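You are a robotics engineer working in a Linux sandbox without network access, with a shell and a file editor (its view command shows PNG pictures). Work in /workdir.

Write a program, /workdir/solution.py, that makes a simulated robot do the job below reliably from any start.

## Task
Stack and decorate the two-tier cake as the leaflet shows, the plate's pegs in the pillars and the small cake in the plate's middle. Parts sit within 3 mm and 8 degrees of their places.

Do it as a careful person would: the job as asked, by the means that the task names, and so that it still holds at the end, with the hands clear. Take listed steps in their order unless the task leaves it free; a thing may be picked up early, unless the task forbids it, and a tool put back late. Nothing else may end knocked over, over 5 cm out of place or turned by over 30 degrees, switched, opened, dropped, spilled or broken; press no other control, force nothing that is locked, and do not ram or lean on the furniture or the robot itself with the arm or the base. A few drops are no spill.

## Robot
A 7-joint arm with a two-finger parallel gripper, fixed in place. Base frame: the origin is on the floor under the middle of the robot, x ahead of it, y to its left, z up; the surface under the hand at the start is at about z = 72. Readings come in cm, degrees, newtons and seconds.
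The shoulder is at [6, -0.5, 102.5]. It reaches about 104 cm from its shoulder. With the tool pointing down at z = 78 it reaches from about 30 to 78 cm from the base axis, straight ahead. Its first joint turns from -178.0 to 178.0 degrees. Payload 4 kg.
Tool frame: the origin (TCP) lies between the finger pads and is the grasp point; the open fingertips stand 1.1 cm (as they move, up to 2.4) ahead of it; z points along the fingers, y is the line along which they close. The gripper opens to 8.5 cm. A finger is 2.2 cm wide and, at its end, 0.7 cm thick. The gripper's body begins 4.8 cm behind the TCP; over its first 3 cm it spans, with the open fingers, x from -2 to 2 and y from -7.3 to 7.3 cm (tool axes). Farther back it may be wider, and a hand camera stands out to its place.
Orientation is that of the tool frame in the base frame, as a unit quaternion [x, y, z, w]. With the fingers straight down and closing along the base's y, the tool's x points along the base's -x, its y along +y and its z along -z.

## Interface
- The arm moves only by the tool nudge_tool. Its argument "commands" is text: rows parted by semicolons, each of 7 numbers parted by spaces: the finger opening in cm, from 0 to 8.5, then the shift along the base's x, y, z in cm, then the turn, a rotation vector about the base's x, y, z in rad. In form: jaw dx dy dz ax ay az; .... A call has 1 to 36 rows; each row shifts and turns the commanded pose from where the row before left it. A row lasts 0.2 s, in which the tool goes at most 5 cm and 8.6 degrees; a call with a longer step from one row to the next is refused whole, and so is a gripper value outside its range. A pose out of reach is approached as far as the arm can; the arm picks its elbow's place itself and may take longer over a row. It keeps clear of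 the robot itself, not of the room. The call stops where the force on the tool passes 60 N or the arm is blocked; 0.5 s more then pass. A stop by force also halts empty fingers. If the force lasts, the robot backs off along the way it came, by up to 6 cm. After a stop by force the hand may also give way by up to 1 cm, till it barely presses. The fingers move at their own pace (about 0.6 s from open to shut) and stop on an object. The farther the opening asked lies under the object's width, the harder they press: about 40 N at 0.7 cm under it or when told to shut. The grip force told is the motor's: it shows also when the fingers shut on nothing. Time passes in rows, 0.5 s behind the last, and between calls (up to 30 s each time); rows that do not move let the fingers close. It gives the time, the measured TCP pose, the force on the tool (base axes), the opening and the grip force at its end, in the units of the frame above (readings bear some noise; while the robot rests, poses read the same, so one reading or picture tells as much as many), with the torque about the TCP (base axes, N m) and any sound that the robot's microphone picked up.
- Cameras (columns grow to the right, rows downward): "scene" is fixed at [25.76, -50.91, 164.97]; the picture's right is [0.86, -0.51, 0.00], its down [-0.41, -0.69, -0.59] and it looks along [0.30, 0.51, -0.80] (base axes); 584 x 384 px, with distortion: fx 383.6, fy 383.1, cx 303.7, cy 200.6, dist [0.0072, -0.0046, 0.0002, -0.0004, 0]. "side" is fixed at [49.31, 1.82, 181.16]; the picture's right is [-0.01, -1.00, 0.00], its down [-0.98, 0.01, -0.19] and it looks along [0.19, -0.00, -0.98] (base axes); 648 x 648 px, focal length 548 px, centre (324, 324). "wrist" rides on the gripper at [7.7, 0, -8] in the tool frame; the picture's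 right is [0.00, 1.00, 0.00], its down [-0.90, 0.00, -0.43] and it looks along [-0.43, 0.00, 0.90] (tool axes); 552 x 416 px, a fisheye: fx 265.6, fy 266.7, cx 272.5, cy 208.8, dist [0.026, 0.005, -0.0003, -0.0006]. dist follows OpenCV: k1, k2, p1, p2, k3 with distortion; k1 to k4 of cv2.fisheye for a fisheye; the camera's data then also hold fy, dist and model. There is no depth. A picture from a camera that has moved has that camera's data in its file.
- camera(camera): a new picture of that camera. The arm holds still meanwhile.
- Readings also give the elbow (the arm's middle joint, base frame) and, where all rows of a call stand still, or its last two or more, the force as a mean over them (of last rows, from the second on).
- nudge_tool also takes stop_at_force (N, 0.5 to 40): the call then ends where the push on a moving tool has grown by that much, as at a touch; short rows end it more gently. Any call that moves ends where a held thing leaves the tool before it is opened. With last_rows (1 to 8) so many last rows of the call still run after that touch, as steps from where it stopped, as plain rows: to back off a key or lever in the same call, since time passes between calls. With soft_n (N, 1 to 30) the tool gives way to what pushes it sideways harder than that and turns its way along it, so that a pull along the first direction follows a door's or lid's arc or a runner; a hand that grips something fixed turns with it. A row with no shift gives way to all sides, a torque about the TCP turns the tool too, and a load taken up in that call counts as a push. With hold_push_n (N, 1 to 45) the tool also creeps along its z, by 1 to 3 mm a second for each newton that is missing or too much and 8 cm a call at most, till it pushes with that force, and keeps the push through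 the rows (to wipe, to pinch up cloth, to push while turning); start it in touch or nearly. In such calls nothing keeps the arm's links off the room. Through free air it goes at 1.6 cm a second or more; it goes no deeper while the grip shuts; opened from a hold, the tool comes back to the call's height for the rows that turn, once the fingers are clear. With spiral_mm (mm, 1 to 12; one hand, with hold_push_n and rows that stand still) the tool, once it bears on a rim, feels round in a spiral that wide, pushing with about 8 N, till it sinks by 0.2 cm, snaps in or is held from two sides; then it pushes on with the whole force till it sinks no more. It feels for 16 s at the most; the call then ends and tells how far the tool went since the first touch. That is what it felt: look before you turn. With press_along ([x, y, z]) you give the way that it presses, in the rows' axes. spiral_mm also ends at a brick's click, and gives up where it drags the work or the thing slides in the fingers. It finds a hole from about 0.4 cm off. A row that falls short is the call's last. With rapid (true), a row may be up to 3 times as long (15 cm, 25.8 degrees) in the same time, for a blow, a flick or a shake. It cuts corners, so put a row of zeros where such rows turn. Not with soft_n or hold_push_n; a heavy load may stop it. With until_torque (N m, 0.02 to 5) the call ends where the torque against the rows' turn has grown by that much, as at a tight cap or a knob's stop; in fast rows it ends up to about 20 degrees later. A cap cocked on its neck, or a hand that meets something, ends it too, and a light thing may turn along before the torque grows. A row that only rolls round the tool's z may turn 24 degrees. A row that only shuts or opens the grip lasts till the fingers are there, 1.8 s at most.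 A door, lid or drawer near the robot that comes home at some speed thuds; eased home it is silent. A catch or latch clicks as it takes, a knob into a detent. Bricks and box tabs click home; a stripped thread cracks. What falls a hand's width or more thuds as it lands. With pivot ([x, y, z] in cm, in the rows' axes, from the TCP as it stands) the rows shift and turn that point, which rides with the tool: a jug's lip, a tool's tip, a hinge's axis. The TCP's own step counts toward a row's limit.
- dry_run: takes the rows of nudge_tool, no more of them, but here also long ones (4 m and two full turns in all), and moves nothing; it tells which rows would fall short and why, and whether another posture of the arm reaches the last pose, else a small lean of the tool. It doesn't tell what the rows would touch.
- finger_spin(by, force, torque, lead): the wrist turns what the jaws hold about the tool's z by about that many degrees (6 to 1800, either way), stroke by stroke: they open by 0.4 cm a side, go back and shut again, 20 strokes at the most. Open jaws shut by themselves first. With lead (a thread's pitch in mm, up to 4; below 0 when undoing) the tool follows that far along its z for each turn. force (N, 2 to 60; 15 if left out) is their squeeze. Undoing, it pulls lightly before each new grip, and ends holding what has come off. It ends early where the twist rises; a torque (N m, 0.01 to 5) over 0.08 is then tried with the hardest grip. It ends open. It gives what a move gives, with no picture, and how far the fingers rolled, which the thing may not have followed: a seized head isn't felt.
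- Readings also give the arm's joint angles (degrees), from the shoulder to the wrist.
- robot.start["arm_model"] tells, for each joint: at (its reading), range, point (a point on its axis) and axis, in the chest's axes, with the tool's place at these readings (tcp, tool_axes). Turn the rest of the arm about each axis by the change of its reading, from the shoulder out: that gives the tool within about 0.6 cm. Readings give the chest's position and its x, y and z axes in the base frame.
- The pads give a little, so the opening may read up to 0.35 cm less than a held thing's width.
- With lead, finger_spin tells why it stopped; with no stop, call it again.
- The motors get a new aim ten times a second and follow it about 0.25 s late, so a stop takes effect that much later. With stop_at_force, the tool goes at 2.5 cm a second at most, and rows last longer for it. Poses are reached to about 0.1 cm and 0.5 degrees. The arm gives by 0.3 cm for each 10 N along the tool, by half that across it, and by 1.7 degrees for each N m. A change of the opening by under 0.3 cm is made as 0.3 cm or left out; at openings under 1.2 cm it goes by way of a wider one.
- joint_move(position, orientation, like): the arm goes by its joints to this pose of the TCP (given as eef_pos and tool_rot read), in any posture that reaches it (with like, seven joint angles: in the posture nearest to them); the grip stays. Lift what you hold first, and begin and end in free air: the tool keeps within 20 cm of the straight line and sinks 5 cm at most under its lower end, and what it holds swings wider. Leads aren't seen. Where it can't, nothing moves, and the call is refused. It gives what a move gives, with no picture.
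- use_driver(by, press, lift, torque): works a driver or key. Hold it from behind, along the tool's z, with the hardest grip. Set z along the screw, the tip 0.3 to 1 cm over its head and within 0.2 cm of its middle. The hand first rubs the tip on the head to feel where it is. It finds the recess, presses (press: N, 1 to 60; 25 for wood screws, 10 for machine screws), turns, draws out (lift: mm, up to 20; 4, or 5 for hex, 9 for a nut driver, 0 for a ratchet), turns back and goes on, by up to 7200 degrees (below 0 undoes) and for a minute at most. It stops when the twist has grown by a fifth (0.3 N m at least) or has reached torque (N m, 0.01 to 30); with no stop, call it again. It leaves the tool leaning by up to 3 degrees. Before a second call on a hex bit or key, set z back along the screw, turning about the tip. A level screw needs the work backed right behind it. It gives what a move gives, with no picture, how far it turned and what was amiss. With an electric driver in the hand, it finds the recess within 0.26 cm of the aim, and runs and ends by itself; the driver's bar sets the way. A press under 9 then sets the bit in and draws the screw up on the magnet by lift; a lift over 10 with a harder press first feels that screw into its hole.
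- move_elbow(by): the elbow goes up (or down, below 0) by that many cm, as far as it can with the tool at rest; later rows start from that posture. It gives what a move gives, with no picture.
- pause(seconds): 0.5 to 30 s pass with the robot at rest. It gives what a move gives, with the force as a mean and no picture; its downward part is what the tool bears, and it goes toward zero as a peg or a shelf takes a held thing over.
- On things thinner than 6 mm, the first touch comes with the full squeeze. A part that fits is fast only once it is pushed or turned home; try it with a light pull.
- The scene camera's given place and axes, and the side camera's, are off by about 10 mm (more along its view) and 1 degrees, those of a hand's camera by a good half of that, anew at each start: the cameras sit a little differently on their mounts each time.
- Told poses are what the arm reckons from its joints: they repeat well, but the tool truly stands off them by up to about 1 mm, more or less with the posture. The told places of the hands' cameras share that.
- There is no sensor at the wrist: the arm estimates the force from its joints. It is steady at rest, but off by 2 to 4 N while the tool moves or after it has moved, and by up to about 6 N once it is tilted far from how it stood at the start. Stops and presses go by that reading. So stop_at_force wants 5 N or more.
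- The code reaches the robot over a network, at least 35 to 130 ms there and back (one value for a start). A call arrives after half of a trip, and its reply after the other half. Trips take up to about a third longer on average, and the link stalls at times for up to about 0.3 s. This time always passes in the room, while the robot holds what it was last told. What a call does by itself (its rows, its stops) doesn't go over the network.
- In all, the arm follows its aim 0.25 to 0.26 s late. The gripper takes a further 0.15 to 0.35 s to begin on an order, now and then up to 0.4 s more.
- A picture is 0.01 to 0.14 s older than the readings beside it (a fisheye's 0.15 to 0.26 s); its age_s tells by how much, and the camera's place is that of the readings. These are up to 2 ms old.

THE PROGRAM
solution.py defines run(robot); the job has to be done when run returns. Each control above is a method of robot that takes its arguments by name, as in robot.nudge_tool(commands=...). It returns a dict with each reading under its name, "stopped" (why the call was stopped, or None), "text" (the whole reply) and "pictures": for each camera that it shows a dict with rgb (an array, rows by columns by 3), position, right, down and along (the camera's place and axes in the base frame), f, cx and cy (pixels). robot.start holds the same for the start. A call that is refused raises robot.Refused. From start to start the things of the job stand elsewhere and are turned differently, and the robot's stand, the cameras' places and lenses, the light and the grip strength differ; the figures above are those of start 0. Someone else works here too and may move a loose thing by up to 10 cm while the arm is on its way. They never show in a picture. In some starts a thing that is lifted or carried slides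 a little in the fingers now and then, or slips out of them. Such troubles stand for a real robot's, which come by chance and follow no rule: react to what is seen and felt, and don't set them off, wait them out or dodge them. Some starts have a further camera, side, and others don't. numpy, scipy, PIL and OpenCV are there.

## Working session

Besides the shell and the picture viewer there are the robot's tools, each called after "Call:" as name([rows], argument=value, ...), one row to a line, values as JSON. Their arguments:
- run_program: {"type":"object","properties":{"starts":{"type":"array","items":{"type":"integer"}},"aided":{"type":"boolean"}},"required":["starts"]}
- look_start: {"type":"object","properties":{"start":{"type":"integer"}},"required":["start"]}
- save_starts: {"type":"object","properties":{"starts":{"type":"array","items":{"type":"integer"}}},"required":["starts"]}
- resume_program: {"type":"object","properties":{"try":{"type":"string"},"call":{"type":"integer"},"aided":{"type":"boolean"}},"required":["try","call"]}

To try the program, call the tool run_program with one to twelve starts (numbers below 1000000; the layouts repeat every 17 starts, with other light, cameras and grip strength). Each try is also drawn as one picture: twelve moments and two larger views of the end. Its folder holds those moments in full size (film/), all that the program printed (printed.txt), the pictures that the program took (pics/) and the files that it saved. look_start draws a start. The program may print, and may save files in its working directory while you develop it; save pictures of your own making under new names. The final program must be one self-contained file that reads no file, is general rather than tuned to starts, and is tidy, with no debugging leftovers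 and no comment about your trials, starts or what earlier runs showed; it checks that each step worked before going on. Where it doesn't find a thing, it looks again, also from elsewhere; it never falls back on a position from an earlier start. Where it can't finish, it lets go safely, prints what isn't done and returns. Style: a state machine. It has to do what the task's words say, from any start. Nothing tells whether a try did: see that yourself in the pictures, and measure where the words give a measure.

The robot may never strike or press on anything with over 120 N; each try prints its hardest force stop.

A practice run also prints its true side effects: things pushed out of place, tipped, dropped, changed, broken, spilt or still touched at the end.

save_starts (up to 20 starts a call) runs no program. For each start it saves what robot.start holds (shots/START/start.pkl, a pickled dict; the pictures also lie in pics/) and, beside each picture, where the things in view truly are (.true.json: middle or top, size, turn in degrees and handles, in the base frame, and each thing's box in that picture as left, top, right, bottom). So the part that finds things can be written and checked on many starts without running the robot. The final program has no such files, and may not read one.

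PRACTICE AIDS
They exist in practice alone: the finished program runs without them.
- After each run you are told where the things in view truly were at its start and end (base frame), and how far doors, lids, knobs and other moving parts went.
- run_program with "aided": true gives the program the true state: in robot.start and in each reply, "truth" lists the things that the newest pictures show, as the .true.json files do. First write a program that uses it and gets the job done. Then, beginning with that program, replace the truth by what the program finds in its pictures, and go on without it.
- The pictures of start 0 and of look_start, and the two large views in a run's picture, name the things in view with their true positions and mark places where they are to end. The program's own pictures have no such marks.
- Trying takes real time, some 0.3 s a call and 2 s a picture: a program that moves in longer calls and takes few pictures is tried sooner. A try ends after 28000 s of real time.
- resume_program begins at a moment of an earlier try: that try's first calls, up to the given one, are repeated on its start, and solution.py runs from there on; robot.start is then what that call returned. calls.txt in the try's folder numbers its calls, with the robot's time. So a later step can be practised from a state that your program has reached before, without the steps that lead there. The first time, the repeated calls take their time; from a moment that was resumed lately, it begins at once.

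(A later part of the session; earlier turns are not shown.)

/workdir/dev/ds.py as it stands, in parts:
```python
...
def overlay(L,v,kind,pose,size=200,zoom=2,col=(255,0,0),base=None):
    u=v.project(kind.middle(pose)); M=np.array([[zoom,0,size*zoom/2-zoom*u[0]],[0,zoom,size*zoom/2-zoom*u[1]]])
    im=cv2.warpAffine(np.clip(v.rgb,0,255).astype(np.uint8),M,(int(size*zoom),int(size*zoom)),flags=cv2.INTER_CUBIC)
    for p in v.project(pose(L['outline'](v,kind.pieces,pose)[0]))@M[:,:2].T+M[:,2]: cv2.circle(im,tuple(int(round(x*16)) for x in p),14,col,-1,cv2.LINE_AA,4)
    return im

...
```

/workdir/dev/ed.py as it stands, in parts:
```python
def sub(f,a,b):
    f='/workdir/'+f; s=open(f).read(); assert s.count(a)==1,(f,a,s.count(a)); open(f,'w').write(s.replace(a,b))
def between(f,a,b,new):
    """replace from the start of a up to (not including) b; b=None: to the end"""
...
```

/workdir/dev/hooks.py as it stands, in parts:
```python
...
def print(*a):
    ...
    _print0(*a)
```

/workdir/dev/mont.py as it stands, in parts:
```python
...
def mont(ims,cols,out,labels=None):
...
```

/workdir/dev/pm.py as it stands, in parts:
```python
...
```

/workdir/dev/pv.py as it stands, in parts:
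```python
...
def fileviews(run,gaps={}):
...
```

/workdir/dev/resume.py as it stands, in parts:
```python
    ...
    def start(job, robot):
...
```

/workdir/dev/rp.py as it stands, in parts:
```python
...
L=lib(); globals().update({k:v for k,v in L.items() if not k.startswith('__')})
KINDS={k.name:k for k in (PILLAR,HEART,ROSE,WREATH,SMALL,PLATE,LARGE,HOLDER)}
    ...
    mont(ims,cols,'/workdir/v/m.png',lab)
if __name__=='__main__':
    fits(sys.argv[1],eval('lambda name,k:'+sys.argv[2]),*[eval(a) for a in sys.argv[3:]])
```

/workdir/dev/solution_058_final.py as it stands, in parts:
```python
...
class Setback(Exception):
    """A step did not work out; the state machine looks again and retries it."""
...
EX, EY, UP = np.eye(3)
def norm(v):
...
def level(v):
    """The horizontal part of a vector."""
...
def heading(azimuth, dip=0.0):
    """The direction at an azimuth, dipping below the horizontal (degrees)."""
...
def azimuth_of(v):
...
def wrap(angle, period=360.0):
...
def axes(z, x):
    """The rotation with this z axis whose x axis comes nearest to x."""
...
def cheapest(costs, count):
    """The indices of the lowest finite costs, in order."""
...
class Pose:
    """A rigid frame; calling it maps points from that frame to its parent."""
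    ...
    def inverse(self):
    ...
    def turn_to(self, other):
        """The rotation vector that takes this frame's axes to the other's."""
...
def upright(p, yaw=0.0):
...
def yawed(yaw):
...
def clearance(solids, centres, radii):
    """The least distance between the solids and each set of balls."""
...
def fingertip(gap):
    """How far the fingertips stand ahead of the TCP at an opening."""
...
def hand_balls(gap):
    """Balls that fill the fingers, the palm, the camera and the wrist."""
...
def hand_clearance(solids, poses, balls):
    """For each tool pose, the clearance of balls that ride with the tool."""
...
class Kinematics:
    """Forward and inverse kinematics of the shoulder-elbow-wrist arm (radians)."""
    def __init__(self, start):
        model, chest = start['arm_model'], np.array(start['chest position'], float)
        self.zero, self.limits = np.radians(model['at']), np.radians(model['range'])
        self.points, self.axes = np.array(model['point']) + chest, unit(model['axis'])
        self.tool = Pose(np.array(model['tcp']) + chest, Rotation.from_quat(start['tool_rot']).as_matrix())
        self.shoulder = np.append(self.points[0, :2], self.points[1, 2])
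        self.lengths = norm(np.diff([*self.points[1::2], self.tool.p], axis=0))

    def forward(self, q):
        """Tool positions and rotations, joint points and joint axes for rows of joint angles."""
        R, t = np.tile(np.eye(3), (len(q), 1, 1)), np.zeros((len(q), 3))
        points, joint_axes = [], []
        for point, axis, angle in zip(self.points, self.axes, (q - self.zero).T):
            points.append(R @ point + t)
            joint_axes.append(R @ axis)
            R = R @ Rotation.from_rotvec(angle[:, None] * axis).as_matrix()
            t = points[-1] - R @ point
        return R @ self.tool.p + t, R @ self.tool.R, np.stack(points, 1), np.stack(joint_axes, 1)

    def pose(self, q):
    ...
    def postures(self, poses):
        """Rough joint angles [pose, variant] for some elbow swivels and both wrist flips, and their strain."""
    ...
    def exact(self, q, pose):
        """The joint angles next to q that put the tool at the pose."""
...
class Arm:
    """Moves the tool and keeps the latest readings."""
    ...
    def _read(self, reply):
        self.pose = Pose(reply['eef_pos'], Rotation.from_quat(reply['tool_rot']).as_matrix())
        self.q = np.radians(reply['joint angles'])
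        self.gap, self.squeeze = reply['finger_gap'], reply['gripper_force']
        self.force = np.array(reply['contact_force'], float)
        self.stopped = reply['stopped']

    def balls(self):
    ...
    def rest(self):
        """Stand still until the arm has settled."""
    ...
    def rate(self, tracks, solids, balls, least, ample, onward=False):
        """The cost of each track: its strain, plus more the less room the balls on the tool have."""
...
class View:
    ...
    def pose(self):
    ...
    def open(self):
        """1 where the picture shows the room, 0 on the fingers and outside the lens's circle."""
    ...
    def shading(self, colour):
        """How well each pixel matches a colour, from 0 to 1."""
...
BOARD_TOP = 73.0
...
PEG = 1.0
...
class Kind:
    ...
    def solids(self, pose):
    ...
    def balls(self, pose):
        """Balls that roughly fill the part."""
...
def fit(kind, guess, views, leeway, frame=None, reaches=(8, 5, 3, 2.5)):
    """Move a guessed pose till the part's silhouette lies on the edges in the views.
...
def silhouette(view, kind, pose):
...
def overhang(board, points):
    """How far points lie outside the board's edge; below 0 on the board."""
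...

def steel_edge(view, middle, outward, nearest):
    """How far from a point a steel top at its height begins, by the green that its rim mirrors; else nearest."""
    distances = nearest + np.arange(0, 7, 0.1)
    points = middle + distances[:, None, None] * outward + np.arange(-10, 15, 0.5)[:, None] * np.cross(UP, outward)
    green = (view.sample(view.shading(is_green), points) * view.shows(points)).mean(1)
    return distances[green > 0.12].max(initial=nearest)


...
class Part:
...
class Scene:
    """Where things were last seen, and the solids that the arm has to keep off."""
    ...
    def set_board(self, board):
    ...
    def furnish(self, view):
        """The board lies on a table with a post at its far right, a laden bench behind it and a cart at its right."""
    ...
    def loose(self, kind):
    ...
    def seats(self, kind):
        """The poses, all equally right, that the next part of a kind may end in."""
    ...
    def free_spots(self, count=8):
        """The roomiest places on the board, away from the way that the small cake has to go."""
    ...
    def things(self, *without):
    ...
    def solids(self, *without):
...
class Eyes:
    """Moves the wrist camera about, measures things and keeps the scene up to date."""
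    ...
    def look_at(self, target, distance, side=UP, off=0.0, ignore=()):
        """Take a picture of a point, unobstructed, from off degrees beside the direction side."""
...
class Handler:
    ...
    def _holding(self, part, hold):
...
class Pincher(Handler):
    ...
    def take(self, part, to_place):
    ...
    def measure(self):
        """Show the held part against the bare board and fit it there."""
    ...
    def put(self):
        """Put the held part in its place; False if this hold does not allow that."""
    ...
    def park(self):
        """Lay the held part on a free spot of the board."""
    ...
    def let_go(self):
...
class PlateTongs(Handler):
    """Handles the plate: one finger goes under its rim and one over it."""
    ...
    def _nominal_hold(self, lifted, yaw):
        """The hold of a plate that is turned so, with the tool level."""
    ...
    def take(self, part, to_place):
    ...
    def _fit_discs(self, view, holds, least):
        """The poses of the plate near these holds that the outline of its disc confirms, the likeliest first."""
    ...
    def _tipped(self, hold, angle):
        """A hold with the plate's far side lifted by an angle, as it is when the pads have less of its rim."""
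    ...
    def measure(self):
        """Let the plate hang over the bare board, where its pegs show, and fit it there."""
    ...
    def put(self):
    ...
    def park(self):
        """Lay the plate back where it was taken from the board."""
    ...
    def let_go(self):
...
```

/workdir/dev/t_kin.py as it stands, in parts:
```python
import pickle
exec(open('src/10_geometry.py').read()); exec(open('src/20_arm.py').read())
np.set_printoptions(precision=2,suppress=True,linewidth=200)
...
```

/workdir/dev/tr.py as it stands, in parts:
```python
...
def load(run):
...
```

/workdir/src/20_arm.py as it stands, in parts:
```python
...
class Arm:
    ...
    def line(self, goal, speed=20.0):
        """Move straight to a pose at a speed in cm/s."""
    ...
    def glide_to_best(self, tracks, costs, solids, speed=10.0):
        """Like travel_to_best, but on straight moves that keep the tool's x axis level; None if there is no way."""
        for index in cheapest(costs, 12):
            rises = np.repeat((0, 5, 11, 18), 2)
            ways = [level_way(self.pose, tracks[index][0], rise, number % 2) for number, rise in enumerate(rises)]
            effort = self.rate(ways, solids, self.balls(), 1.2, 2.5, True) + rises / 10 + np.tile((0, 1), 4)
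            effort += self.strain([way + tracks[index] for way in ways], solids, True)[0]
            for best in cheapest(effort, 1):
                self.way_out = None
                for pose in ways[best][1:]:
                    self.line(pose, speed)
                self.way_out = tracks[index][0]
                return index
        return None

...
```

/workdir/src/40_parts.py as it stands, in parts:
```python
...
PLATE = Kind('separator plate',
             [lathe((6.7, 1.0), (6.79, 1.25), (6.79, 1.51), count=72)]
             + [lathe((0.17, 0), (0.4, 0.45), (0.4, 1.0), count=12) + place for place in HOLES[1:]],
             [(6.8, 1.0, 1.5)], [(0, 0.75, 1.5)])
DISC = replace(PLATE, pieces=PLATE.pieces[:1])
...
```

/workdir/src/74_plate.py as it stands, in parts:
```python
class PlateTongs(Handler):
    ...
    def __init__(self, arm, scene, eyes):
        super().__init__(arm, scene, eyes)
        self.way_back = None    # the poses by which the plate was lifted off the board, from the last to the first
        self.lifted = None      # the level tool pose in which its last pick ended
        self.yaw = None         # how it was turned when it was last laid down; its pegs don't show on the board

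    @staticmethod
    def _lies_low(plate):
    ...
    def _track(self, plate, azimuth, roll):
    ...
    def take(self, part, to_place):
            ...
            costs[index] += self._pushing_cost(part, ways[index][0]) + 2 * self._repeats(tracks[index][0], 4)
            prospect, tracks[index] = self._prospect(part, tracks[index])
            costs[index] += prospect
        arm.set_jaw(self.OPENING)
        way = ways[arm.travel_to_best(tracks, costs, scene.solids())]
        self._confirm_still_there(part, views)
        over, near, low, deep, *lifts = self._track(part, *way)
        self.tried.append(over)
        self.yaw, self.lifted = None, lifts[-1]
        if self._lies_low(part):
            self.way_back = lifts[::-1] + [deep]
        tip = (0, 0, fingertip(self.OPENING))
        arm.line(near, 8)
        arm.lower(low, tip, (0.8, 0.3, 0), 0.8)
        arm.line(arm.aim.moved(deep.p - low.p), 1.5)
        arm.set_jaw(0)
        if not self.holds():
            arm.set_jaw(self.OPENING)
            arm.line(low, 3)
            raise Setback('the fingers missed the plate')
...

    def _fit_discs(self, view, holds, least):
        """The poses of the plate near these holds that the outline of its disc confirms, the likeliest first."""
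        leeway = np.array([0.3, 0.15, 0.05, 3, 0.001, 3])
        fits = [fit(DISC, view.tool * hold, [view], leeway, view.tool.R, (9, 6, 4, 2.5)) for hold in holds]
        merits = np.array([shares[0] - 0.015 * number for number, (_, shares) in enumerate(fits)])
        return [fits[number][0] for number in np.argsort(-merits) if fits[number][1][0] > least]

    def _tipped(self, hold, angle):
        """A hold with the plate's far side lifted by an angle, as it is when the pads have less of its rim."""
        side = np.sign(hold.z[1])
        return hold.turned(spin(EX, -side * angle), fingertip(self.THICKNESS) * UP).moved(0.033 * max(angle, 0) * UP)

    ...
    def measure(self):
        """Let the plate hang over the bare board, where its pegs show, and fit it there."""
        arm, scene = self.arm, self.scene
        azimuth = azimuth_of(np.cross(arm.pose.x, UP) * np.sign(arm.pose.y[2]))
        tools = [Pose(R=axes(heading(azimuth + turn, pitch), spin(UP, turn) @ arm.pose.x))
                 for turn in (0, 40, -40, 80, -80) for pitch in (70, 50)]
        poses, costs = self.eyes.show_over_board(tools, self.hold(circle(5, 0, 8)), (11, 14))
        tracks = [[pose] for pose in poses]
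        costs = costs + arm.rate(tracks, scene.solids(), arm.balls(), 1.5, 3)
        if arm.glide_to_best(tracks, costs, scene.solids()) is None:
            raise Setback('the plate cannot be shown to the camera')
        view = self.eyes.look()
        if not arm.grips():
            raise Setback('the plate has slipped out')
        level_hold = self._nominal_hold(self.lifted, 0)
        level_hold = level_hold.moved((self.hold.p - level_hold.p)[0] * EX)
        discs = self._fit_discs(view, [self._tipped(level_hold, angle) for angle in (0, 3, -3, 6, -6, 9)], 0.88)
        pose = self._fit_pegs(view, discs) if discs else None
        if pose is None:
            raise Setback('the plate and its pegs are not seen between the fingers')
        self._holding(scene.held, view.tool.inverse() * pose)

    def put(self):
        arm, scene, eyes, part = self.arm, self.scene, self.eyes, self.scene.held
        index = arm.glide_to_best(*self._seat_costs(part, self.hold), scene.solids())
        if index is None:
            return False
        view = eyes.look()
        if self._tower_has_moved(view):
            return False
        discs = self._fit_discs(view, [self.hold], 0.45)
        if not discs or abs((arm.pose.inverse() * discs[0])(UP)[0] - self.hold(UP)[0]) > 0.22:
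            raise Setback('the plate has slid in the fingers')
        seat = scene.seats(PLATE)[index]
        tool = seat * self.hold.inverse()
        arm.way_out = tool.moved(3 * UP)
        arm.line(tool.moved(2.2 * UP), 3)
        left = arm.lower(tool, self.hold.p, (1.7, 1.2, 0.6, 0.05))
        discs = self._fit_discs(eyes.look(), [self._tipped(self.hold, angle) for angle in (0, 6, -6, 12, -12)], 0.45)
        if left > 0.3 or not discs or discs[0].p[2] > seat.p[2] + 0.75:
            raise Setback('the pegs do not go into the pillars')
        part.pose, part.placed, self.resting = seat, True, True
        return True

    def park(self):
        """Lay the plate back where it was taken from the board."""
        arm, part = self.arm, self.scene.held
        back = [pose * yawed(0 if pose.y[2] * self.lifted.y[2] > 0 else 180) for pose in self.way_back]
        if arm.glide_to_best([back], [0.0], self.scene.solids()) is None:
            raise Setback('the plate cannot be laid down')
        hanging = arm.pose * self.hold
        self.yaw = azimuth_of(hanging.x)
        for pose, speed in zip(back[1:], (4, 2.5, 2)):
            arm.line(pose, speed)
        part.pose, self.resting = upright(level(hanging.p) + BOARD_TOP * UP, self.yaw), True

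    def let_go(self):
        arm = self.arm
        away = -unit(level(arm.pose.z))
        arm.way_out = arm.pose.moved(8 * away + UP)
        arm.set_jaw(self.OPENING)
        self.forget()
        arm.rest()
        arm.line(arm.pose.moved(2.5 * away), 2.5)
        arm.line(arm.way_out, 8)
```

```bash
cd /workdir; cat > /tmp/a.py <<'E'
import sys; sys.path.insert(0,'/workdir/dev')
from pv import *
V,board,top=fileviews('058_start124',{i:0.45 for i in (71,81,91,92,102,103)})
print(board.p,top.p,azimuth_of(top.x))
pickle.dump(((board.p,board.R),(V[0].camera.correction.p,V[0].camera.correction.R)),open('/workdir/dev/state124.pkl','wb'))
h=PlateTongs(None,None,None); ims=[]; lab=[]
for k in (71,91,92,102,103):
    v=V[k]; az=azimuth_of(np.cross(v.tool.x,UP)*np.sign(v.tool.y[2])); 
    lifted=Pose(v.tool.p,axes(heading(az),v.tool.x)); print(k,'tool',v.tool.p,v.tool.z,v.tool.x,v.tool.y, 'lifted y',lifted.y)
    h.lifted=lifted; lh=h._nominal_hold(lifted,0)
    holds=[h._tipped(lh,a) for a in (0,3,-3,6,-6,9)]
    leeway = np.array([0.3, 0.15, 0.05, 3, 0.001, 3])
    F=[fit(DISC, v.tool * hold, [v], leeway, v.tool.R, (9, 6, 4, 2.5)) for hold in holds]
    print('  shares',[round(f[1][0],2) for f in F],[ (v.tool.inverse()*f[0])(UP).round(2).tolist() for f in F[:3]])
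    discs=h._fit_discs(v,holds,0.88) or h._fit_discs(v,holds,0.6)
    covered = np.max([silhouette(v, DISC, disc) for disc in discs], axis=0)
    ev = (1 - cv2.dilate(covered, np.ones((3, 3), np.uint8))) * v.open * (1 - 2 * v.shading(is_green))
    S=np.array([[(silhouette(v, PLATE, d*yawed(t)) * ev).sum() for t in range(90)] for d in discs]); s=S.max(0)
    b=s.argmax(); print('  pegs',b,s[b].round(),s[np.abs(wrap(np.arange(90)-b,90))>8].max().round(), s[::5].round())
    p=discs[S[:,b].argmax()]*yawed(b); hold=v.tool.inverse()*p; print('  hold',hold.p,hold.x,hold.z, 'yaw rel tool z', azimuth_of((lifted*hold).x)-az)
    ims.append(overlay(L,v,PLATE,p,220,2,(255,0,0))); lab.append(str(k))
    pickle.dump(((v.tool.p,v.tool.R),(hold.p,hold.R)),open(f'/tmp/hold{k}.pkl','wb'))
mont(ims,3,'/workdir/v/m.png',lab)
E
python3 /tmp/a.py; cat src/40_parts.py | sed -n 1,134p
```

```text
[67.77 -6.57 73.  ] [59.2  -5.97 80.72] -5.387485572884411
71 tool [61.59 27.16 91.47] [ 0.42 -0.49 -0.77] [0.76 0.65 0.01] [ 0.49 -0.59  0.64] lifted y [-0. -0.  1.]
  shares [np.float64(0.98), np.float64(0.89), np.float64(0.98), np.float64(0.43), np.float64(0.51), np.float64(0.41)] [[0.0, -0.36, 8.51], [0.05, -0.06, 8.61], [0.01, -0.62, 8.48]]
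  pegs 43 313.0 49.0 [ -58.   -4.    6.   40.   23.  -74. -165. -112.  128.  230.  -76. -206. -224. -232.  -92. -114. -157.  -91.]
  hold [ 0.01 -1.61  8.42] [ 1.    0.   -0.05] [0.   1.   0.06] yaw rel tool z 92.70366704746485
91 tool [55.69 13.32 91.38] [ 0.63 -0.11 -0.77] [-0.17 -0.99 -0.  ] [-0.75  0.13 -0.64] lifted y [ 0.  0. -1.]
  shares [np.float64(0.93), np.float64(0.86), np.float64(0.6), np.float64(0.43), np.float64(0.59), np.float64(0.38)] [[-0.02, 0.29, 8.49], [-0.03, 0.06, 8.62], [0.0, 0.69, 8.47]]
  pegs 45 313.0 50.0 [-217. -223. -286. -237. -131.  -49.   23.   47.  149.  313.   60. -211. -197. -157. -174. -324. -278. -264.]
  hold [-0.06  1.29  8.48] [-0.81 -0.02  0.58] [ 0.04 -1.    0.02] yaw rel tool z 54.49386903674039
92 tool [55.65 13.26 91.37] [ 0.63 -0.1  -0.77] [-0.16 -0.99  0.  ] [-0.76  0.12 -0.64] lifted y [-0. -0. -1.]
  shares [np.float64(0.98), np.float64(0.87), np.float64(0.59), np.float64(0.41), np.float64(0.61), np.float64(0.38)] [[-0.01, 0.29, 8.49], [-0.03, 0.08, 8.62], [-0.0, 0.69, 8.47]]
  pegs 45 308.0 52.0 [-232. -221. -286. -245. -154.  -58.    8.   46.  135.  308.  100. -195. -193. -155. -169. -316. -272. -255.]
  hold [-0.05  1.29  8.48] [-0.81 -0.02  0.59] [ 0.04 -1.    0.02] yaw rel tool z 53.997558953065734
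102 tool [63.07 17.79 92.49] [ 0.34  0.06 -0.94] [-0.18  0.98  0.  ] [0.92 0.17 0.34] lifted y [ 0. -0.  1.]
  shares [np.float64(1.0), np.float64(1.0), np.float64(1.0), np.float64(0.48), np.float64(0.5), np.float64(0.44)] [[-0.03, -0.19, 8.5], [-0.02, -0.01, 8.61], [-0.01, -0.41, 8.47]]
  pegs 45 323.0 106.0 [-208. -255. -262. -283. -203. -106. -107. -156.   41.  323.  180.   96.   91.   50.  -29. -110. -208. -199.]
  hold [-0.05 -1.19  8.49] [ 0.56 -0.01  0.83] [0.02 1.   0.  ] yaw rel tool z 34.36843233301647
103 tool [63.12 17.87 92.46] [ 0.34  0.07 -0.94] [-0.18  0.98  0.  ] [0.92 0.17 0.34] lifted y [ 0. -0.  1.]
  shares [np.float64(0.99), np.float64(0.9), np.float64(1.0), np.float64(0.48), np.float64(0.51), np.float64(0.45)] [[-0.03, -0.21, 8.5], [-0.03, -0.1, 8.61], [-0.0, -0.41, 8.47]]
  pegs 45 328.0 92.0 [-215. -264. -276. -293. -223. -120.  -95. -159.   46.  328.  188.   91.   82.   31.  -47. -134. -226. -219.]
  hold [-0.04 -1.21  8.49] [ 0.56 -0.01  0.83] [0.01 1.   0.01] yaw rel tool z 34.383061551948764


# ---------------------------------------------------------------------- the parts

TABLE_TOP = 72.0
BOARD_TOP = 73.0
BOARD_HALF = np.array([17.0, 36.0])
HOLDER_PLACES = np.array([(-0.65, -15, 0), (10.35, -14.5, 0), (10.87, 13.5, 0),
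                          (9.37, 19.5, 0), (10.87, 25.5, 0), (9.37, 31.5, 0)])
LARGE_HEIGHT = 7.72
HOLES = np.array([(0, 0, 0), (1, 1, 0), (-1, 1, 0), (-1, -1, 0), (1, -1, 0)]) * 3.4
SPIGOT = 2.0
PEG = 1.0

# Weights of red, green and blue that make a colour's edges stand out against the board; the strongest row counts.
WHITE = ((0.5, -0.68, 0.5),)
RED = ((1, -1, 0),)
GOLD = ((0.56, -0.2, -0.25), (0.2, 0.78, -1.3))     # the second row is for gold that mirrors the board


def ramp(value, low, high):
    return np.clip((value - low) / (high - low), 0, 1)


def is_green(r, g, b):
    return ramp((g - np.maximum(r, b)) / (g + 20), 0.06, 0.16)


def is_pale(r, g, b):
    return (1 - is_green(r, g, b)) * ramp(np.minimum(np.minimum(r, g), b), 90, 130)


def is_rose(r, g, b):
    """Red, and the green of a calyx next to it."""
    red = ramp((r - g) / (r + g + 30), 0.22, 0.34) * ramp(b - g, -25, -10)
    calyx = ramp((r - b) / (g + 20), 0.03, 0.1) * (g > r)
    return np.maximum(red, calyx * cv2.dilate(red, np.ones((21, 21), np.uint8)))


def is_pink(r, g, b):
    return ramp((r - g) / (r + g + 30), 0.02, 0.12) * ramp(b - g, -15, 0)


def is_gold(r, g, b):
    glare = 0.8 * ramp(np.minimum(r, g), 150, 180) * (1 - is_green(r, g, b))
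    return np.maximum(ramp((np.minimum(r, g) - b) / (r + 30), 0.1, 0.25), glare)


def lathe(*profile, count=24):
    """The corners of a round convex piece with these (radius, z) steps."""
    return np.vstack([circle(radius, z, count) for radius, z in profile])


def heart_half(side):
    rim = np.vstack([circle(1.03, count=24)[:, :2] + (1.05, 6.29), [(0, 3.85)]])
    return np.array([(side * x, y, z) for x, z in rim for y in (-0.32, 0.32)])


@dataclass(eq=False)
class Kind:
    """What is known beforehand about a sort of part."""
    name: str
    pieces: list                 # convex pieces that make its silhouette
    drums: list                  # (radius, low, high) of the cylinders that bound it
    rests: tuple = ()            # (tilt, height of its middle, height of its widest level) on a flat top
    period: float = 0.0          # degrees after which its upright look repeats; 0 if it is round
    holders: tuple = ()          # the holders that it may stand in
    colour: object = is_pale
    tint: tuple = WHITE

    @property
    def height(self):
        return max(high for _, _, high in self.drums)

    @property
    def size(self):
        return max(self.height, 2 * max(radius for radius, _, _ in self.drums))

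    def middle(self, pose):
        return pose([0, 0, self.height / 2])

    def resting(self, middle, yaw, tilt):
        R = spin(UP, yaw) @ spin(EX, tilt)
        if self is HEART and tilt < 90:     # it stands on its edge
            R = R @ spin(UP, 90)
        return Pose(middle - R[:, 2] * self.height / 2, R)

    def solids(self, pose):
        if self is HEART:
            return [cylinder(pose, *drum) for drum in self.drums[:2]] + [box(pose, (-2.1, -0.3, 4.6), (2.1, 0.3, 7.3))]
        return [cylinder(pose, *drum) for drum in self.drums]

    def balls(self, pose):
        """Balls that roughly fill the part."""
        balls = []
        for radius, low, high in self.drums:
            size = min(radius, (high - low) / 2)
            for z in np.linspace(low + size, high - size, math.ceil((high - low) / size / 2 + 0.2)):
                balls += [(*point, size) for point in pose(circle(radius - size, z, 1 if radius - size < 0.2 else 16))]
        return np.array(balls)


HOLDER = Kind('holder', [lathe((1.15, 0), (1.15, 2.25))], [(1.15, 0, 2.25)])
LARGE = Kind('large cake',
             [lathe((10.5, 0), (10.5, 0.6), count=72), lathe((8.5, 0.6), (8.5, 7.2), (8.0, 7.72), count=72)],
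             [(10.5, 0, 0.7), (9.0, 0, 2.2), (8.55, 0, LARGE_HEIGHT)], [(0, LARGE_HEIGHT / 2, 7.4)])
SMALL = Kind('small cake',
             [lathe((5.26, 0), (5.26, 0.42), count=48), lathe((4.77, 0), (4.77, 4.89), (4.44, 5.31), count=48)],
             [(5.3, 0, 0.9), (4.8, 0, 5.3)], [(0, 2.65, 5.0)])
PLATE = Kind('separator plate',
             [lathe((6.7, 1.0), (6.79, 1.25), (6.79, 1.51), count=72)]
             + [lathe((0.17, 0), (0.4, 0.45), (0.4, 1.0), count=12) + place for place in HOLES[1:]],
             [(6.8, 1.0, 1.5)], [(0, 0.75, 1.5)])
DISC = replace(PLATE, pieces=PLATE.pieces[:1])
PILLAR = Kind('pillar',
              [lathe((0.3, 0), (0.5, 0.35), (0.5, 2)), lathe((1.15, 2), (1.15, 2.5), (0.88, 2.8)),
               lathe((0.86, 2), (0.86, 8)), lathe((1.15, 6.86), (1.15, 8))],
              [(0.5, 0, 2), (1.15, 2, 2.6), (0.9, 2, 8), (1.15, 6.8, 8)], [(90.5, 1.15, 1.15)], holders=(2, 3, 4, 5))
ROSE = Kind('rose',
            [np.vstack([circle(2.09, 3.83, 5), lathe((1.27, 2.3), (1.6, 3.0), (1.43, 4.23), (0.97, 4.71))]),
             lathe((0.1, 0), (0.26, 0.5), (0.26, 1.9), count=12)],
            [(0.3, 0, 2), (1.85, 2, 4.1), (1.3, 4, 4.7)], [(0, 2.35, 3.7), (60, 1.3, 1.9), (180, 2.35, 1.3)], 72,
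            colour=is_rose, tint=RED)
WREATH = Kind('wreath', [lathe((0.54, 0.8), (0.59, 1.03), count=12) + place for place in circle(2.21, count=10)],
              [(2.8, 0, 1.2)], [(0, 0.6, 1.0)], 36, colour=is_pink, tint=RED)
HEART = Kind('heart',
             [lathe((0.1, 0), (0.22, 0.5), (0.22, 4.2), count=12), lathe((0.74, 1.98), (0.74, 2.32)),
              heart_half(1), heart_half(-1)],
             [(0.25, 0, 4.8), (0.8, 2, 2.35), (2.1, 5.2, 7.3)], [(96, 0.75, 0.7), (72, 1.22, 1.2)], 180,
             holders=(1,), colour=is_gold, tint=GOLD)


def is_on_edge(heart):
    return abs(heart.x[2]) > 0.7
```

View /workdir/v/m.png

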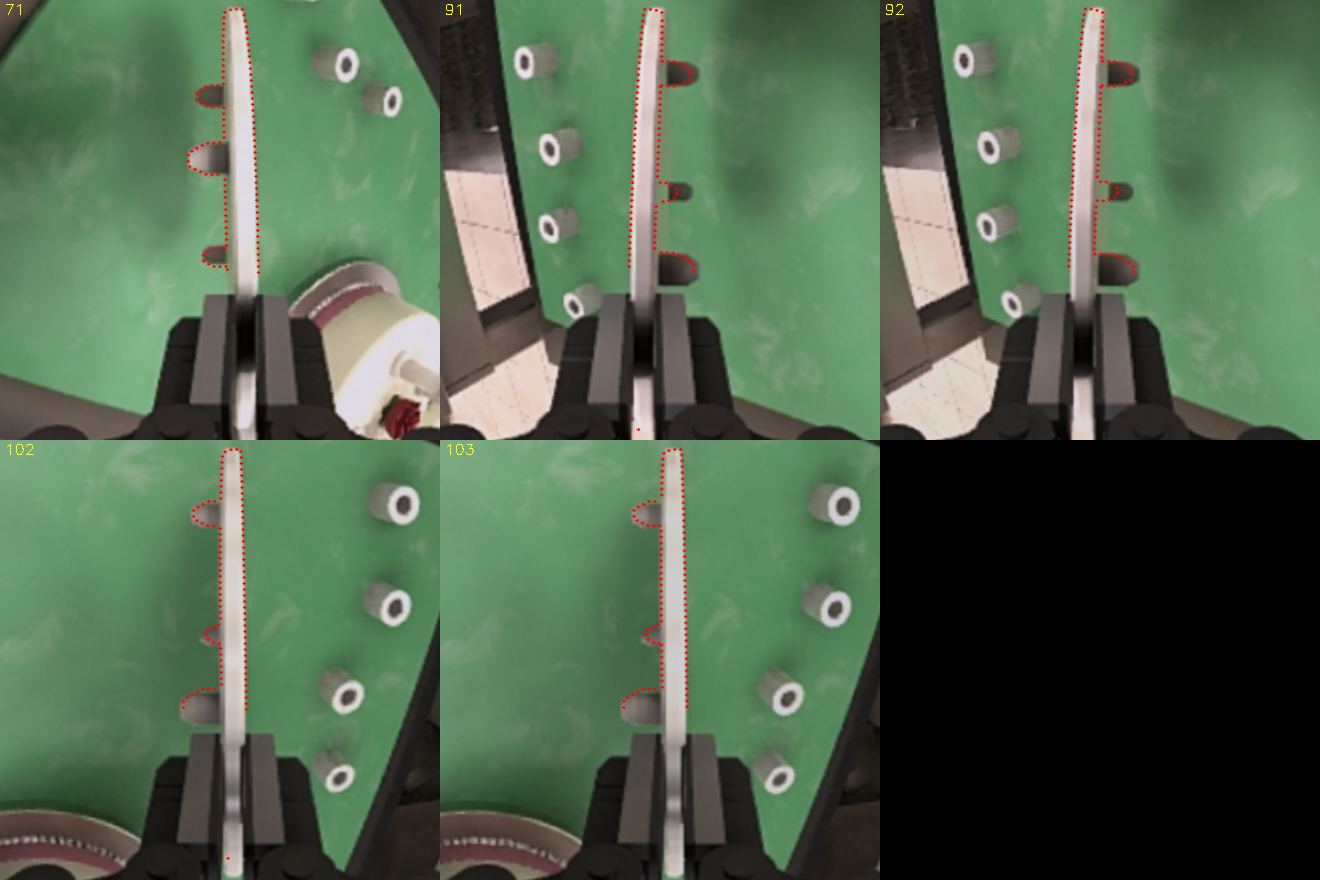

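```bash
cd /workdir; ls runs/*/notes.pkl | awk -F/ '{print $2}' | awk -F'start' '{print $2%17, $0}' | sort -n | awk '{a[$1]=a[$1]" "$2$3} END{for(k in a) print k": "a[k]}' | sort -n | cut -c1-150
cat > dev/plansim.py <<'E'
import sys; sys.path.insert(0,'/workdir/dev')
from rp import *
EDGE=[(19.7,43.9),(21,41.5),(22.4,43.1),(19.9,44),(19.7,43.8),(19.7,40.2),(21.2,42.8),(19.7,43.1),(20.3,43.3),(19.7,44.4),(20.4,41.6),(19.7,43.4),(19.7,40.2),(20.4,41.5),(19.7,41),(19.7,44.3),(21.6,41.2)]
class Fake:
    class Refused(Exception): pass
    def __init__(s,start):
        s.start=start; s.k=Kinematics(start); s.q=np.radians(start['joint angles']); s.gap=8.5; s.aim=s.k.pose(s.q)
    def r(s):
        p=s.k.pose(s.q); return {'eef_pos':p.p,'tool_rot':Rotation.from_matrix(p.R).as_quat(),'joint angles':np.degrees(s.q),'finger_gap':s.gap,'gripper_force':30,'contact_force':[0,0,0],'stopped':None}
    def pause(s,**k): return s.r()
    def joint_move(s,position,like,orientation):
        s.aim=Pose(position,Rotation.from_quat(orientation).as_matrix()); s.q=s.k.exact(np.radians(like),s.aim); return s.r()
    def nudge_tool(s,commands,**k):
        for row in commands.split(';'):
            v=np.array(row.split(),float); s.gap=max(v[0],0.45); s.aim=Pose(s.aim.p+v[1:4],Rotation.from_rotvec(v[4:]).as_matrix()@s.aim.R)
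        q,st=s.k.postures([s.aim]); q,st=q[0],st[0]; near=s.k.exact(s.q,s.aim)
        c=np.where(norm(q-near)<1.0,np.minimum(st,20),np.inf)+2*norm(q-near)
        s.q=s.k.exact(q[c.argmin()],s.aim) if np.isfinite(c.min()) else near
        return s.r()
def layouts():
    out={}
    for f in sorted(glob.glob('/workdir/runs/*/notes.pkl')):
        n=int(f.split('start')[1].split('/')[0])%17
        S=[x for x in pickle.load(open(f,'rb')) if x[0]=='state' and sum(p[0]=='pillar' and p[3] for p in x[3])==4 and any(p[0]=='separator plate' and not p[3] for p in x[3])]
        if S: out[n]=(f,S[0])
    return {n:(tr.load(f.replace('notes','trace'))[0][2],s) for n,(f,s) in sorted(out.items())}
if not os.path.exists('/tmp/layouts.pkl'): pickle.dump(layouts(),open('/tmp/layouts.pkl','wb'))
LAY=pickle.load(open('/tmp/layouts.pkl','rb'))
def world(n):
    start,(_,_,board,parts,*_)=LAY[n]; arm=Arm(Fake(start)); sc=Scene(); sc.set_board(Pose(*board))
    L['steel_edge']=lambda v,m,o,k: EDGE[n][int(k>30)]; sc.furnish(None); sc.unseen=[]
    sc.parts=[Part(KINDS[k],Pose(p,R),pl) for k,p,R,pl in parts]; sc.large=sc.parts[0]
    eyes=Eyes(arm,sc); eyes.look=lambda:None; eyes.locate=lambda p:eyes.look_at(p.middle,21) ; h=PlateTongs(arm,sc,eyes); h._confirm_still_there=lambda *a:None
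    return arm,sc,eyes,h
class Arrived(Exception): pass
def trial(n,rng,shift=None):
    import copy
    arm,sc,eyes,h=world(n); part=sc.loose(PLATE)[0]
    for _ in range(200):
        p=part.pose.p+(np.append(rng.uniform(-7,7,2),0) if shift is None else shift)
        if shift is not None or overhang(sc.board,p)<-6 and hand_clearance(sc.things(part),[Pose(p)],PLATE.balls(Pose()))[0]>0.3: part.pose=Pose(p); break
    yaw=rng.uniform(0,90); out=''
    def moved(v): raise Arrived
    h._tower_has_moved=moved
    for k in range(4):
        try:
            h.take(part,True); true=h._nominal_hold(h.lifted,yaw+rng.normal(0,3))
            h._fit_discs=lambda *a:[1]; eyes.look=lambda:type('V',(),{'tool':arm.pose}); h._fit_pegs=lambda v,d:arm.pose*true
            h.measure()
        except Setback as e: return out+f'[{e}]'
        save=arm.robot.q.copy(),arm.robot.aim,arm.way_out,part.pose,h.yaw,arm.aim
        def restore(): arm.robot.q,arm.robot.aim,arm.way_out,part.pose,h.yaw,arm.aim=save[0].copy(),*save[1:]; arm.rest(); h.resting=False
        try: h.park(); can=True
        except Setback: can=False
        restore()
        try: h.put()
        except Arrived: return out+('Y' if can else 'y')
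        except Setback as e: return out+f'[{e}]'
        if not can: return out+'STUCK'
        out+='p'; h.park(); yaw=azimuth_of(part.pose.x); h.let_go()
    return out
if __name__=='__main__':
    for n in eval(sys.argv[1]):
        if n in LAY:
            rng=np.random.default_rng(n); t=time.time(); print(n,' '.join(trial(n,rng) for _ in range(int(sys.argv[2]))),'%.0fs'%(time.time()-t),flush=True)
E
python3 dev/plansim.py "[5]" 2
(OMP_NUM_THREADS=1 python3 dev/plansim.py "range(0,17,2)" 8 > /tmp/e.txt 2>&1 &) ; OMP_NUM_THREADS=1 timeout 540 python3 dev/plansim.py "range(1,17,2)" 8; sleep 20; cat /tmp/e.txt
```

```text
0:  034_start0 035_start0 036_start0 039_start0 040_start34 042_start51 052_start102 053_start102 054_start102 055_start102
1:  031_start1 032_start1 034_start1 042_start52 043_start52
2:  034_start2 042_start53 053_start104
3:  026_start3 027_start3 028_start3 034_start3 042_start54
4:  026_start4 027_start4 028_start4 029_start4 031_start4 032_start4 033_start4 042_start55
5:  034_start5 040_start39 042_start56 059_start124
6:  034_start6 042_start57 053_start108
7:  035_start7 036_start7 037_start7 038_start7 040_start41 042_start58
8:  035_start8 036_start8 042_start59 044_start76
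9:  035_start9 036_start9 039_start9 040_start9 044_start60
10:  036_start10 044_start61
11:  036_start11 044_start62
12:  039_start12 040_start12 044_start63
13:  039_start13 040_start47 041_start47 044_start64
14:  029_start14 030_start14 044_start65
15:  039_start15 044_start66
16:  039_start16 044_start67 048_start101 050_start101 051_start101 053_start101
5 pY Y 8s
1 Y pY pY pY Y Y pY p[the plate cannot be shown to the camera] 35s
3 Y pY pY Y Y pY p[the plate cannot be shown to the camera] pY 35s
5 pY Y Y pY Y pY Y Y 31s
7 Y Y pY Y pY pY pY pY 36s
9 pY pY Y Y pY pY pY Y 35s
11 Y Y pppY Y Y Y pY Y 33s
13 Y pY pY pp[the plate cannot be shown to the camera] pY Y pY pY 43s
15 pY pY Y pY Y pY pY pY 37s
0 pY pY Y pY pY pY Y pY 46s
2 pY pY Y Y Y pY pY pY 34s
4 pY pY Y pY ppY Y Y pY 42s
6 Y pY Y Y Y Y pY Y 28s
8 pY pY Y pY Y Y Y Y 32s
10 pY ppY ppY Y Y pY Y pY 44s
12 pY Y pY Y pY pY pY Y 36s
14 pY pY pY pY pY Y Y Y 35s
```

```bash
cd /workdir; cp -r src /tmp/src_058; cat dev/ed.py; python3 - <<'E'
import sys; sys.path.insert(0,'dev')
from ed import *
sub('20_arm.py' if False else 'src/20_arm.py','x','x') if False else None
E
sed -n 25,75p src/10_geometry.py; grep -n "glide_to_best\|level_way" src/*.py
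```

```text
def sub(f,a,b):
    f='/workdir/'+f; s=open(f).read(); assert s.count(a)==1,(f,a,s.count(a)); open(f,'w').write(s.replace(a,b))
def between(f,a,b,new):
    """replace from the start of a up to (not including) b; b=None: to the end"""
    f='/workdir/'+f; s=open(f).read(); assert s.count(a)==1,(f,a,s.count(a)); i=s.index(a); j=len(s) if b is None else s.index(b,i+1); open(f,'w').write(s[:i]+new+s[j:])

def norm(v):
    return np.linalg.norm(v, axis=-1)


def unit(v):
    v = np.asarray(v, float)
    return v / np.maximum(norm(v), 1e-12)[..., None]


def level(v):
    """The horizontal part of a vector."""
    return np.asarray(v, float) * [1, 1, 0]


def heading(azimuth, dip=0.0):
    """The direction at an azimuth, dipping below the horizontal (degrees)."""
    a, d = math.radians(azimuth), math.radians(dip)
    return np.array([math.cos(a) * math.cos(d), math.sin(a) * math.cos(d), -math.sin(d)])


def azimuth_of(v):
    return math.degrees(math.atan2(v[1], v[0]))


def wrap(angle, period=360.0):
    return (angle + period / 2) % period - period / 2


def angle_between(a, b):
    return math.degrees(math.acos(np.clip(unit(a) @ unit(b), -1, 1)))


def spin(axis, degrees):
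    return Rotation.from_rotvec(unit(axis) * math.radians(degrees)).as_matrix()


def axes(z, x):
    """The rotation with this z axis whose x axis comes nearest to x."""
    z = unit(z)
    x = unit(x - z * np.dot(x, z))
    return np.column_stack([x, np.cross(z, x), z])


def circle(radius, z=0.0, count=48):
    a = np.arange(count) * 2 * np.pi / count
    return np.column_stack([radius * np.cos(a), radius * np.sin(a), np.full(count, float(z))])


def cheapest(costs, count):
    """The indices of the lowest finite costs, in order."""
src/20_arm.py:45:def level_way(start, goal, rise=0.0, long_way=False, count=11):
src/20_arm.py:282:    def glide_to_best(self, tracks, costs, solids, speed=10.0):
src/20_arm.py:286:            ways = [level_way(self.pose, tracks[index][0], rise, number % 2) for number, rise in enumerate(rises)]
src/74_plate.py:53:            whole = [track + level_way(track[-1], end[0], 0, long_way, 7) + end for end in ends for long_way in (0, 1)]
src/74_plate.py:134:        if arm.glide_to_best(tracks, costs, scene.solids()) is None:
src/74_plate.py:149:        index = arm.glide_to_best(*self._seat_costs(part, self.hold), scene.solids())
src/74_plate.py:173:        if arm.glide_to_best([back], [0.0], self.scene.solids()) is None:
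src/78_fork.py:166:        index = arm.glide_to_best(tracks, costs + [norm(arm.pose.turn_to(tool)) for tool in tools], scene.solids())
```

```bash
cd /workdir; cat > /tmp/b.py <<'E'
import sys; sys.path.insert(0,'/workdir/dev')
from plansim import *
for n in (5,1,3,9,10,13,15,0):
    arm,sc,eyes,h=world(n); part=sc.loose(PLATE)[0]; seat=sc.seats(PLATE)[0]
    print(n,'large',sc.large.pose.p,'plate',part.pose.p)
    for roll in (1,-1):
        s=''; cov=np.zeros(9,bool)
        for az in range(-180,180,10):
            tool=Pose(seat.p+(PEG+.25)*UP-heading(az)*(fingertip(.5)+6.05),axes(heading(az),roll*heading(az+90)))
            t=[tool.moved(3*UP),tool,tool.moved(-4*tool.z),tool.moved(-8*tool.z)]
            c=arm.rate([t],sc.solids(part),hand_balls(.5),.22,.8)[0]
            s+='.' if not np.isfinite(c) else str(min(9,int(c))); cov[(az%90)//10]|=np.isfinite(c)
        print('  roll',roll,s[:18],s[18:],'covers',cov.sum(),'/9')
E
python3 /tmp/b.py
```

```text
5 large [59.14 -5.88 73.03] plate [57.45 16.36 73.02]
  roll 1 .........0002.2... .................. covers 5 /9
  roll -1 .........1002.2... .................. covers 5 /9
1 large [51.54 -5.27 73.02] plate [43.36 15.34 73.04]
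  roll 1 .........0001..... ...2.............. covers 4 /9
  roll -1 .........0001..... ...2.............. covers 4 /9
3 large [52.62 -7.52 72.99] plate [41.38 14.02 72.97]
  roll 1 ........10002..... ...2.............. covers 5 /9
  roll -1 ........10001..... ...1.............. covers 5 /9
9 large [57.58 -2.46 73.04] plate [50.68 21.1  73.04]
  roll 1 .........1002..... ...3.............. covers 4 /9
  roll -1 .........1002..... ...3.............. covers 4 /9
10 large [61.53 -0.24 73.01] plate [42.87 24.49 73.03]
  roll 1 ..........01..21.. .................. covers 4 /9
  roll -1 ..........01..21.. .................. covers 4 /9
13 large [54.28 -9.8  73.05] plate [39.   19.94 73.06]
  roll 1 ........31..20.... ...20............. covers 4 /9
  roll -1 ........22..20.... ...20............. covers 4 /9
15 large [57.64  2.49 73.01] plate [44.41 29.51 73.07]
  roll 1 ..........002..3.. ....22............ covers 6 /9
  roll -1 ..........002..3.. ....22............ covers 6 /9
0 large [72.52 -3.59 73.03] plate [49.27 22.26 73.08]
  roll 1 ...........0...11. ..12.............. covers 4 /9
  roll -1 ...........0...11. ..12.............. covers 4 /9
```

```bash
cd /workdir; python3 - <<'E'
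import sys; sys.path.insert(0,'dev')
from ed import *
f='src/74_plate.py'
sub(f,"""        self.way_back = None    # the poses by which the plate was lifted off the board, from the last to the first
""","""        self.source = None      # where the plate last lay on the board
""")
sub(f,"""its pegs don't show on the board
""","""its pegs don't show on the board
        self.pegs_seen = False  # since the last pick
""")
sub(f,"""        self.yaw, self.lifted = None, lifts[-1]
        if self._lies_low(part):
            self.way_back = lifts[::-1] + [deep]
""","""        self.yaw, self.pegs_seen, self.lifted = None, False, lifts[-1]
        if self._lies_low(part):
            self.source = part.pose.p
""")
between(f,"    def _fit_discs(","    def _tipped(",'''    def _fit_discs(self, view, holds):
        """The poses of the plate near these holds that the outline of its disc confirms best, the likeliest first."""
        leeway = np.array([0.3, 0.15, 0.05, 3, 0.001, 3])
        poses, shares = zip(*(fit(DISC, view.tool * hold, [view], leeway, view.tool.R, (9, 6, 4, 2.5))
                              for hold in holds))
        shares = np.concatenate(shares)
        order = np.argsort(0.015 * np.arange(len(holds)) - shares)
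        return [poses[number] for number in order if shares[number] > max(0.45, shares.max() - 0.12)]

''')
sub(f,"(0, 3, -3, 6, -6, 9)], 0.88)","(0, 3, -3, 6, -6, 9)])")
sub(f,"[self.hold], 0.45)","[self.hold])")
sub(f,"(0, 6, -6, 12, -12)], 0.45)","(0, 6, -6, 12, -12)])")
sub(f,"""        self._holding(scene.held, view.tool.inverse() * pose)
""","""        self._holding(scene.held, view.tool.inverse() * pose)
        self.pegs_seen = True
""")
between(f,"    def park(self):","    def let_go(",'''    def park(self):
        """Lay the plate on the board by the steps of a pick in reverse, best where and as it was taken."""
        arm, scene, lifted = self.arm, self.scene, self.lifted
        spots = scene.free_spots()
        spots = spots[clearance(scene.things(), spots[:, None] + UP, self.RADIUS) > 1.5]
        tracks = [self._track(Part(PLATE, Pose(spot)), azimuth, np.sign(lifted.y[2]))[::-1]
                  for spot in (self.source, *spots) for azimuth in range(0, 360, 10)]
        costs = arm.rate(tracks, scene.things(), hand_balls(self.OPENING), 0.3, 1.5)
        costs += [3 * norm(lifted.turn_to(track[0])) + norm(track[0].p - lifted.p) / 3 for track in tracks]
        index = arm.glide_to_best(tracks, costs, scene.solids())
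        if index is None:
            raise Setback('the plate cannot be laid down')
        hanging = arm.pose * self.hold
        for pose, speed in zip(tracks[index][1:], (4, 2.5, 2)):
            arm.line(pose, speed)
        scene.held.pose, self.resting = upright(level(hanging.p) + BOARD_TOP * UP, azimuth_of(hanging.x)), True
        self.yaw = azimuth_of(hanging.x) if self.pegs_seen else None

''')
sub('src/20_arm.py',"for index in cheapest(costs, 12):","for index in cheapest(costs, 100):")
E
(OMP_NUM_THREADS=1 python3 dev/plansim.py "range(0,17,2)" 8 > /tmp/e.txt 2>&1 &) ; OMP_NUM_THREADS=1 timeout 560 python3 dev/plansim.py "range(1,17,2)" 8; sleep 15; cat /tmp/e.txt
```

```text
1 Y pY pY pY Y Y pY p[the plate cannot be shown to the camera] 48s
3 Y pY pY Y Y pY p[the plate cannot be shown to the camera] pY 51s
5 pY Y Y pY Y pY Y Y 40s
7 Y Y pY Y pY pY pY pY 48s
9 pY pY Y Y pY pY pY Y 45s
11 Y Y pppY Y Y Y pY Y 42s
13 Y pY pY pp[the plate cannot be shown to the camera] pY Y pY pY 62s
15 pY pY Y pY Y pY pY pY 49s
0 pY pY Y pY pY pY Y pY 60s
2 pY pY Y Y Y pY pY pY 45s
4 pY pY Y pY ppY Y Y pY 55s
6 Y pY Y Y Y Y pY Y 36s
8 pY pY Y pY Y Y Y Y 40s
10 pY ppY ppY Y Y pY Y pY 54s
12 pY Y pY Y pY pY pY Y 46s
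14 pY pY pY pY pY Y Y Y 45s
```

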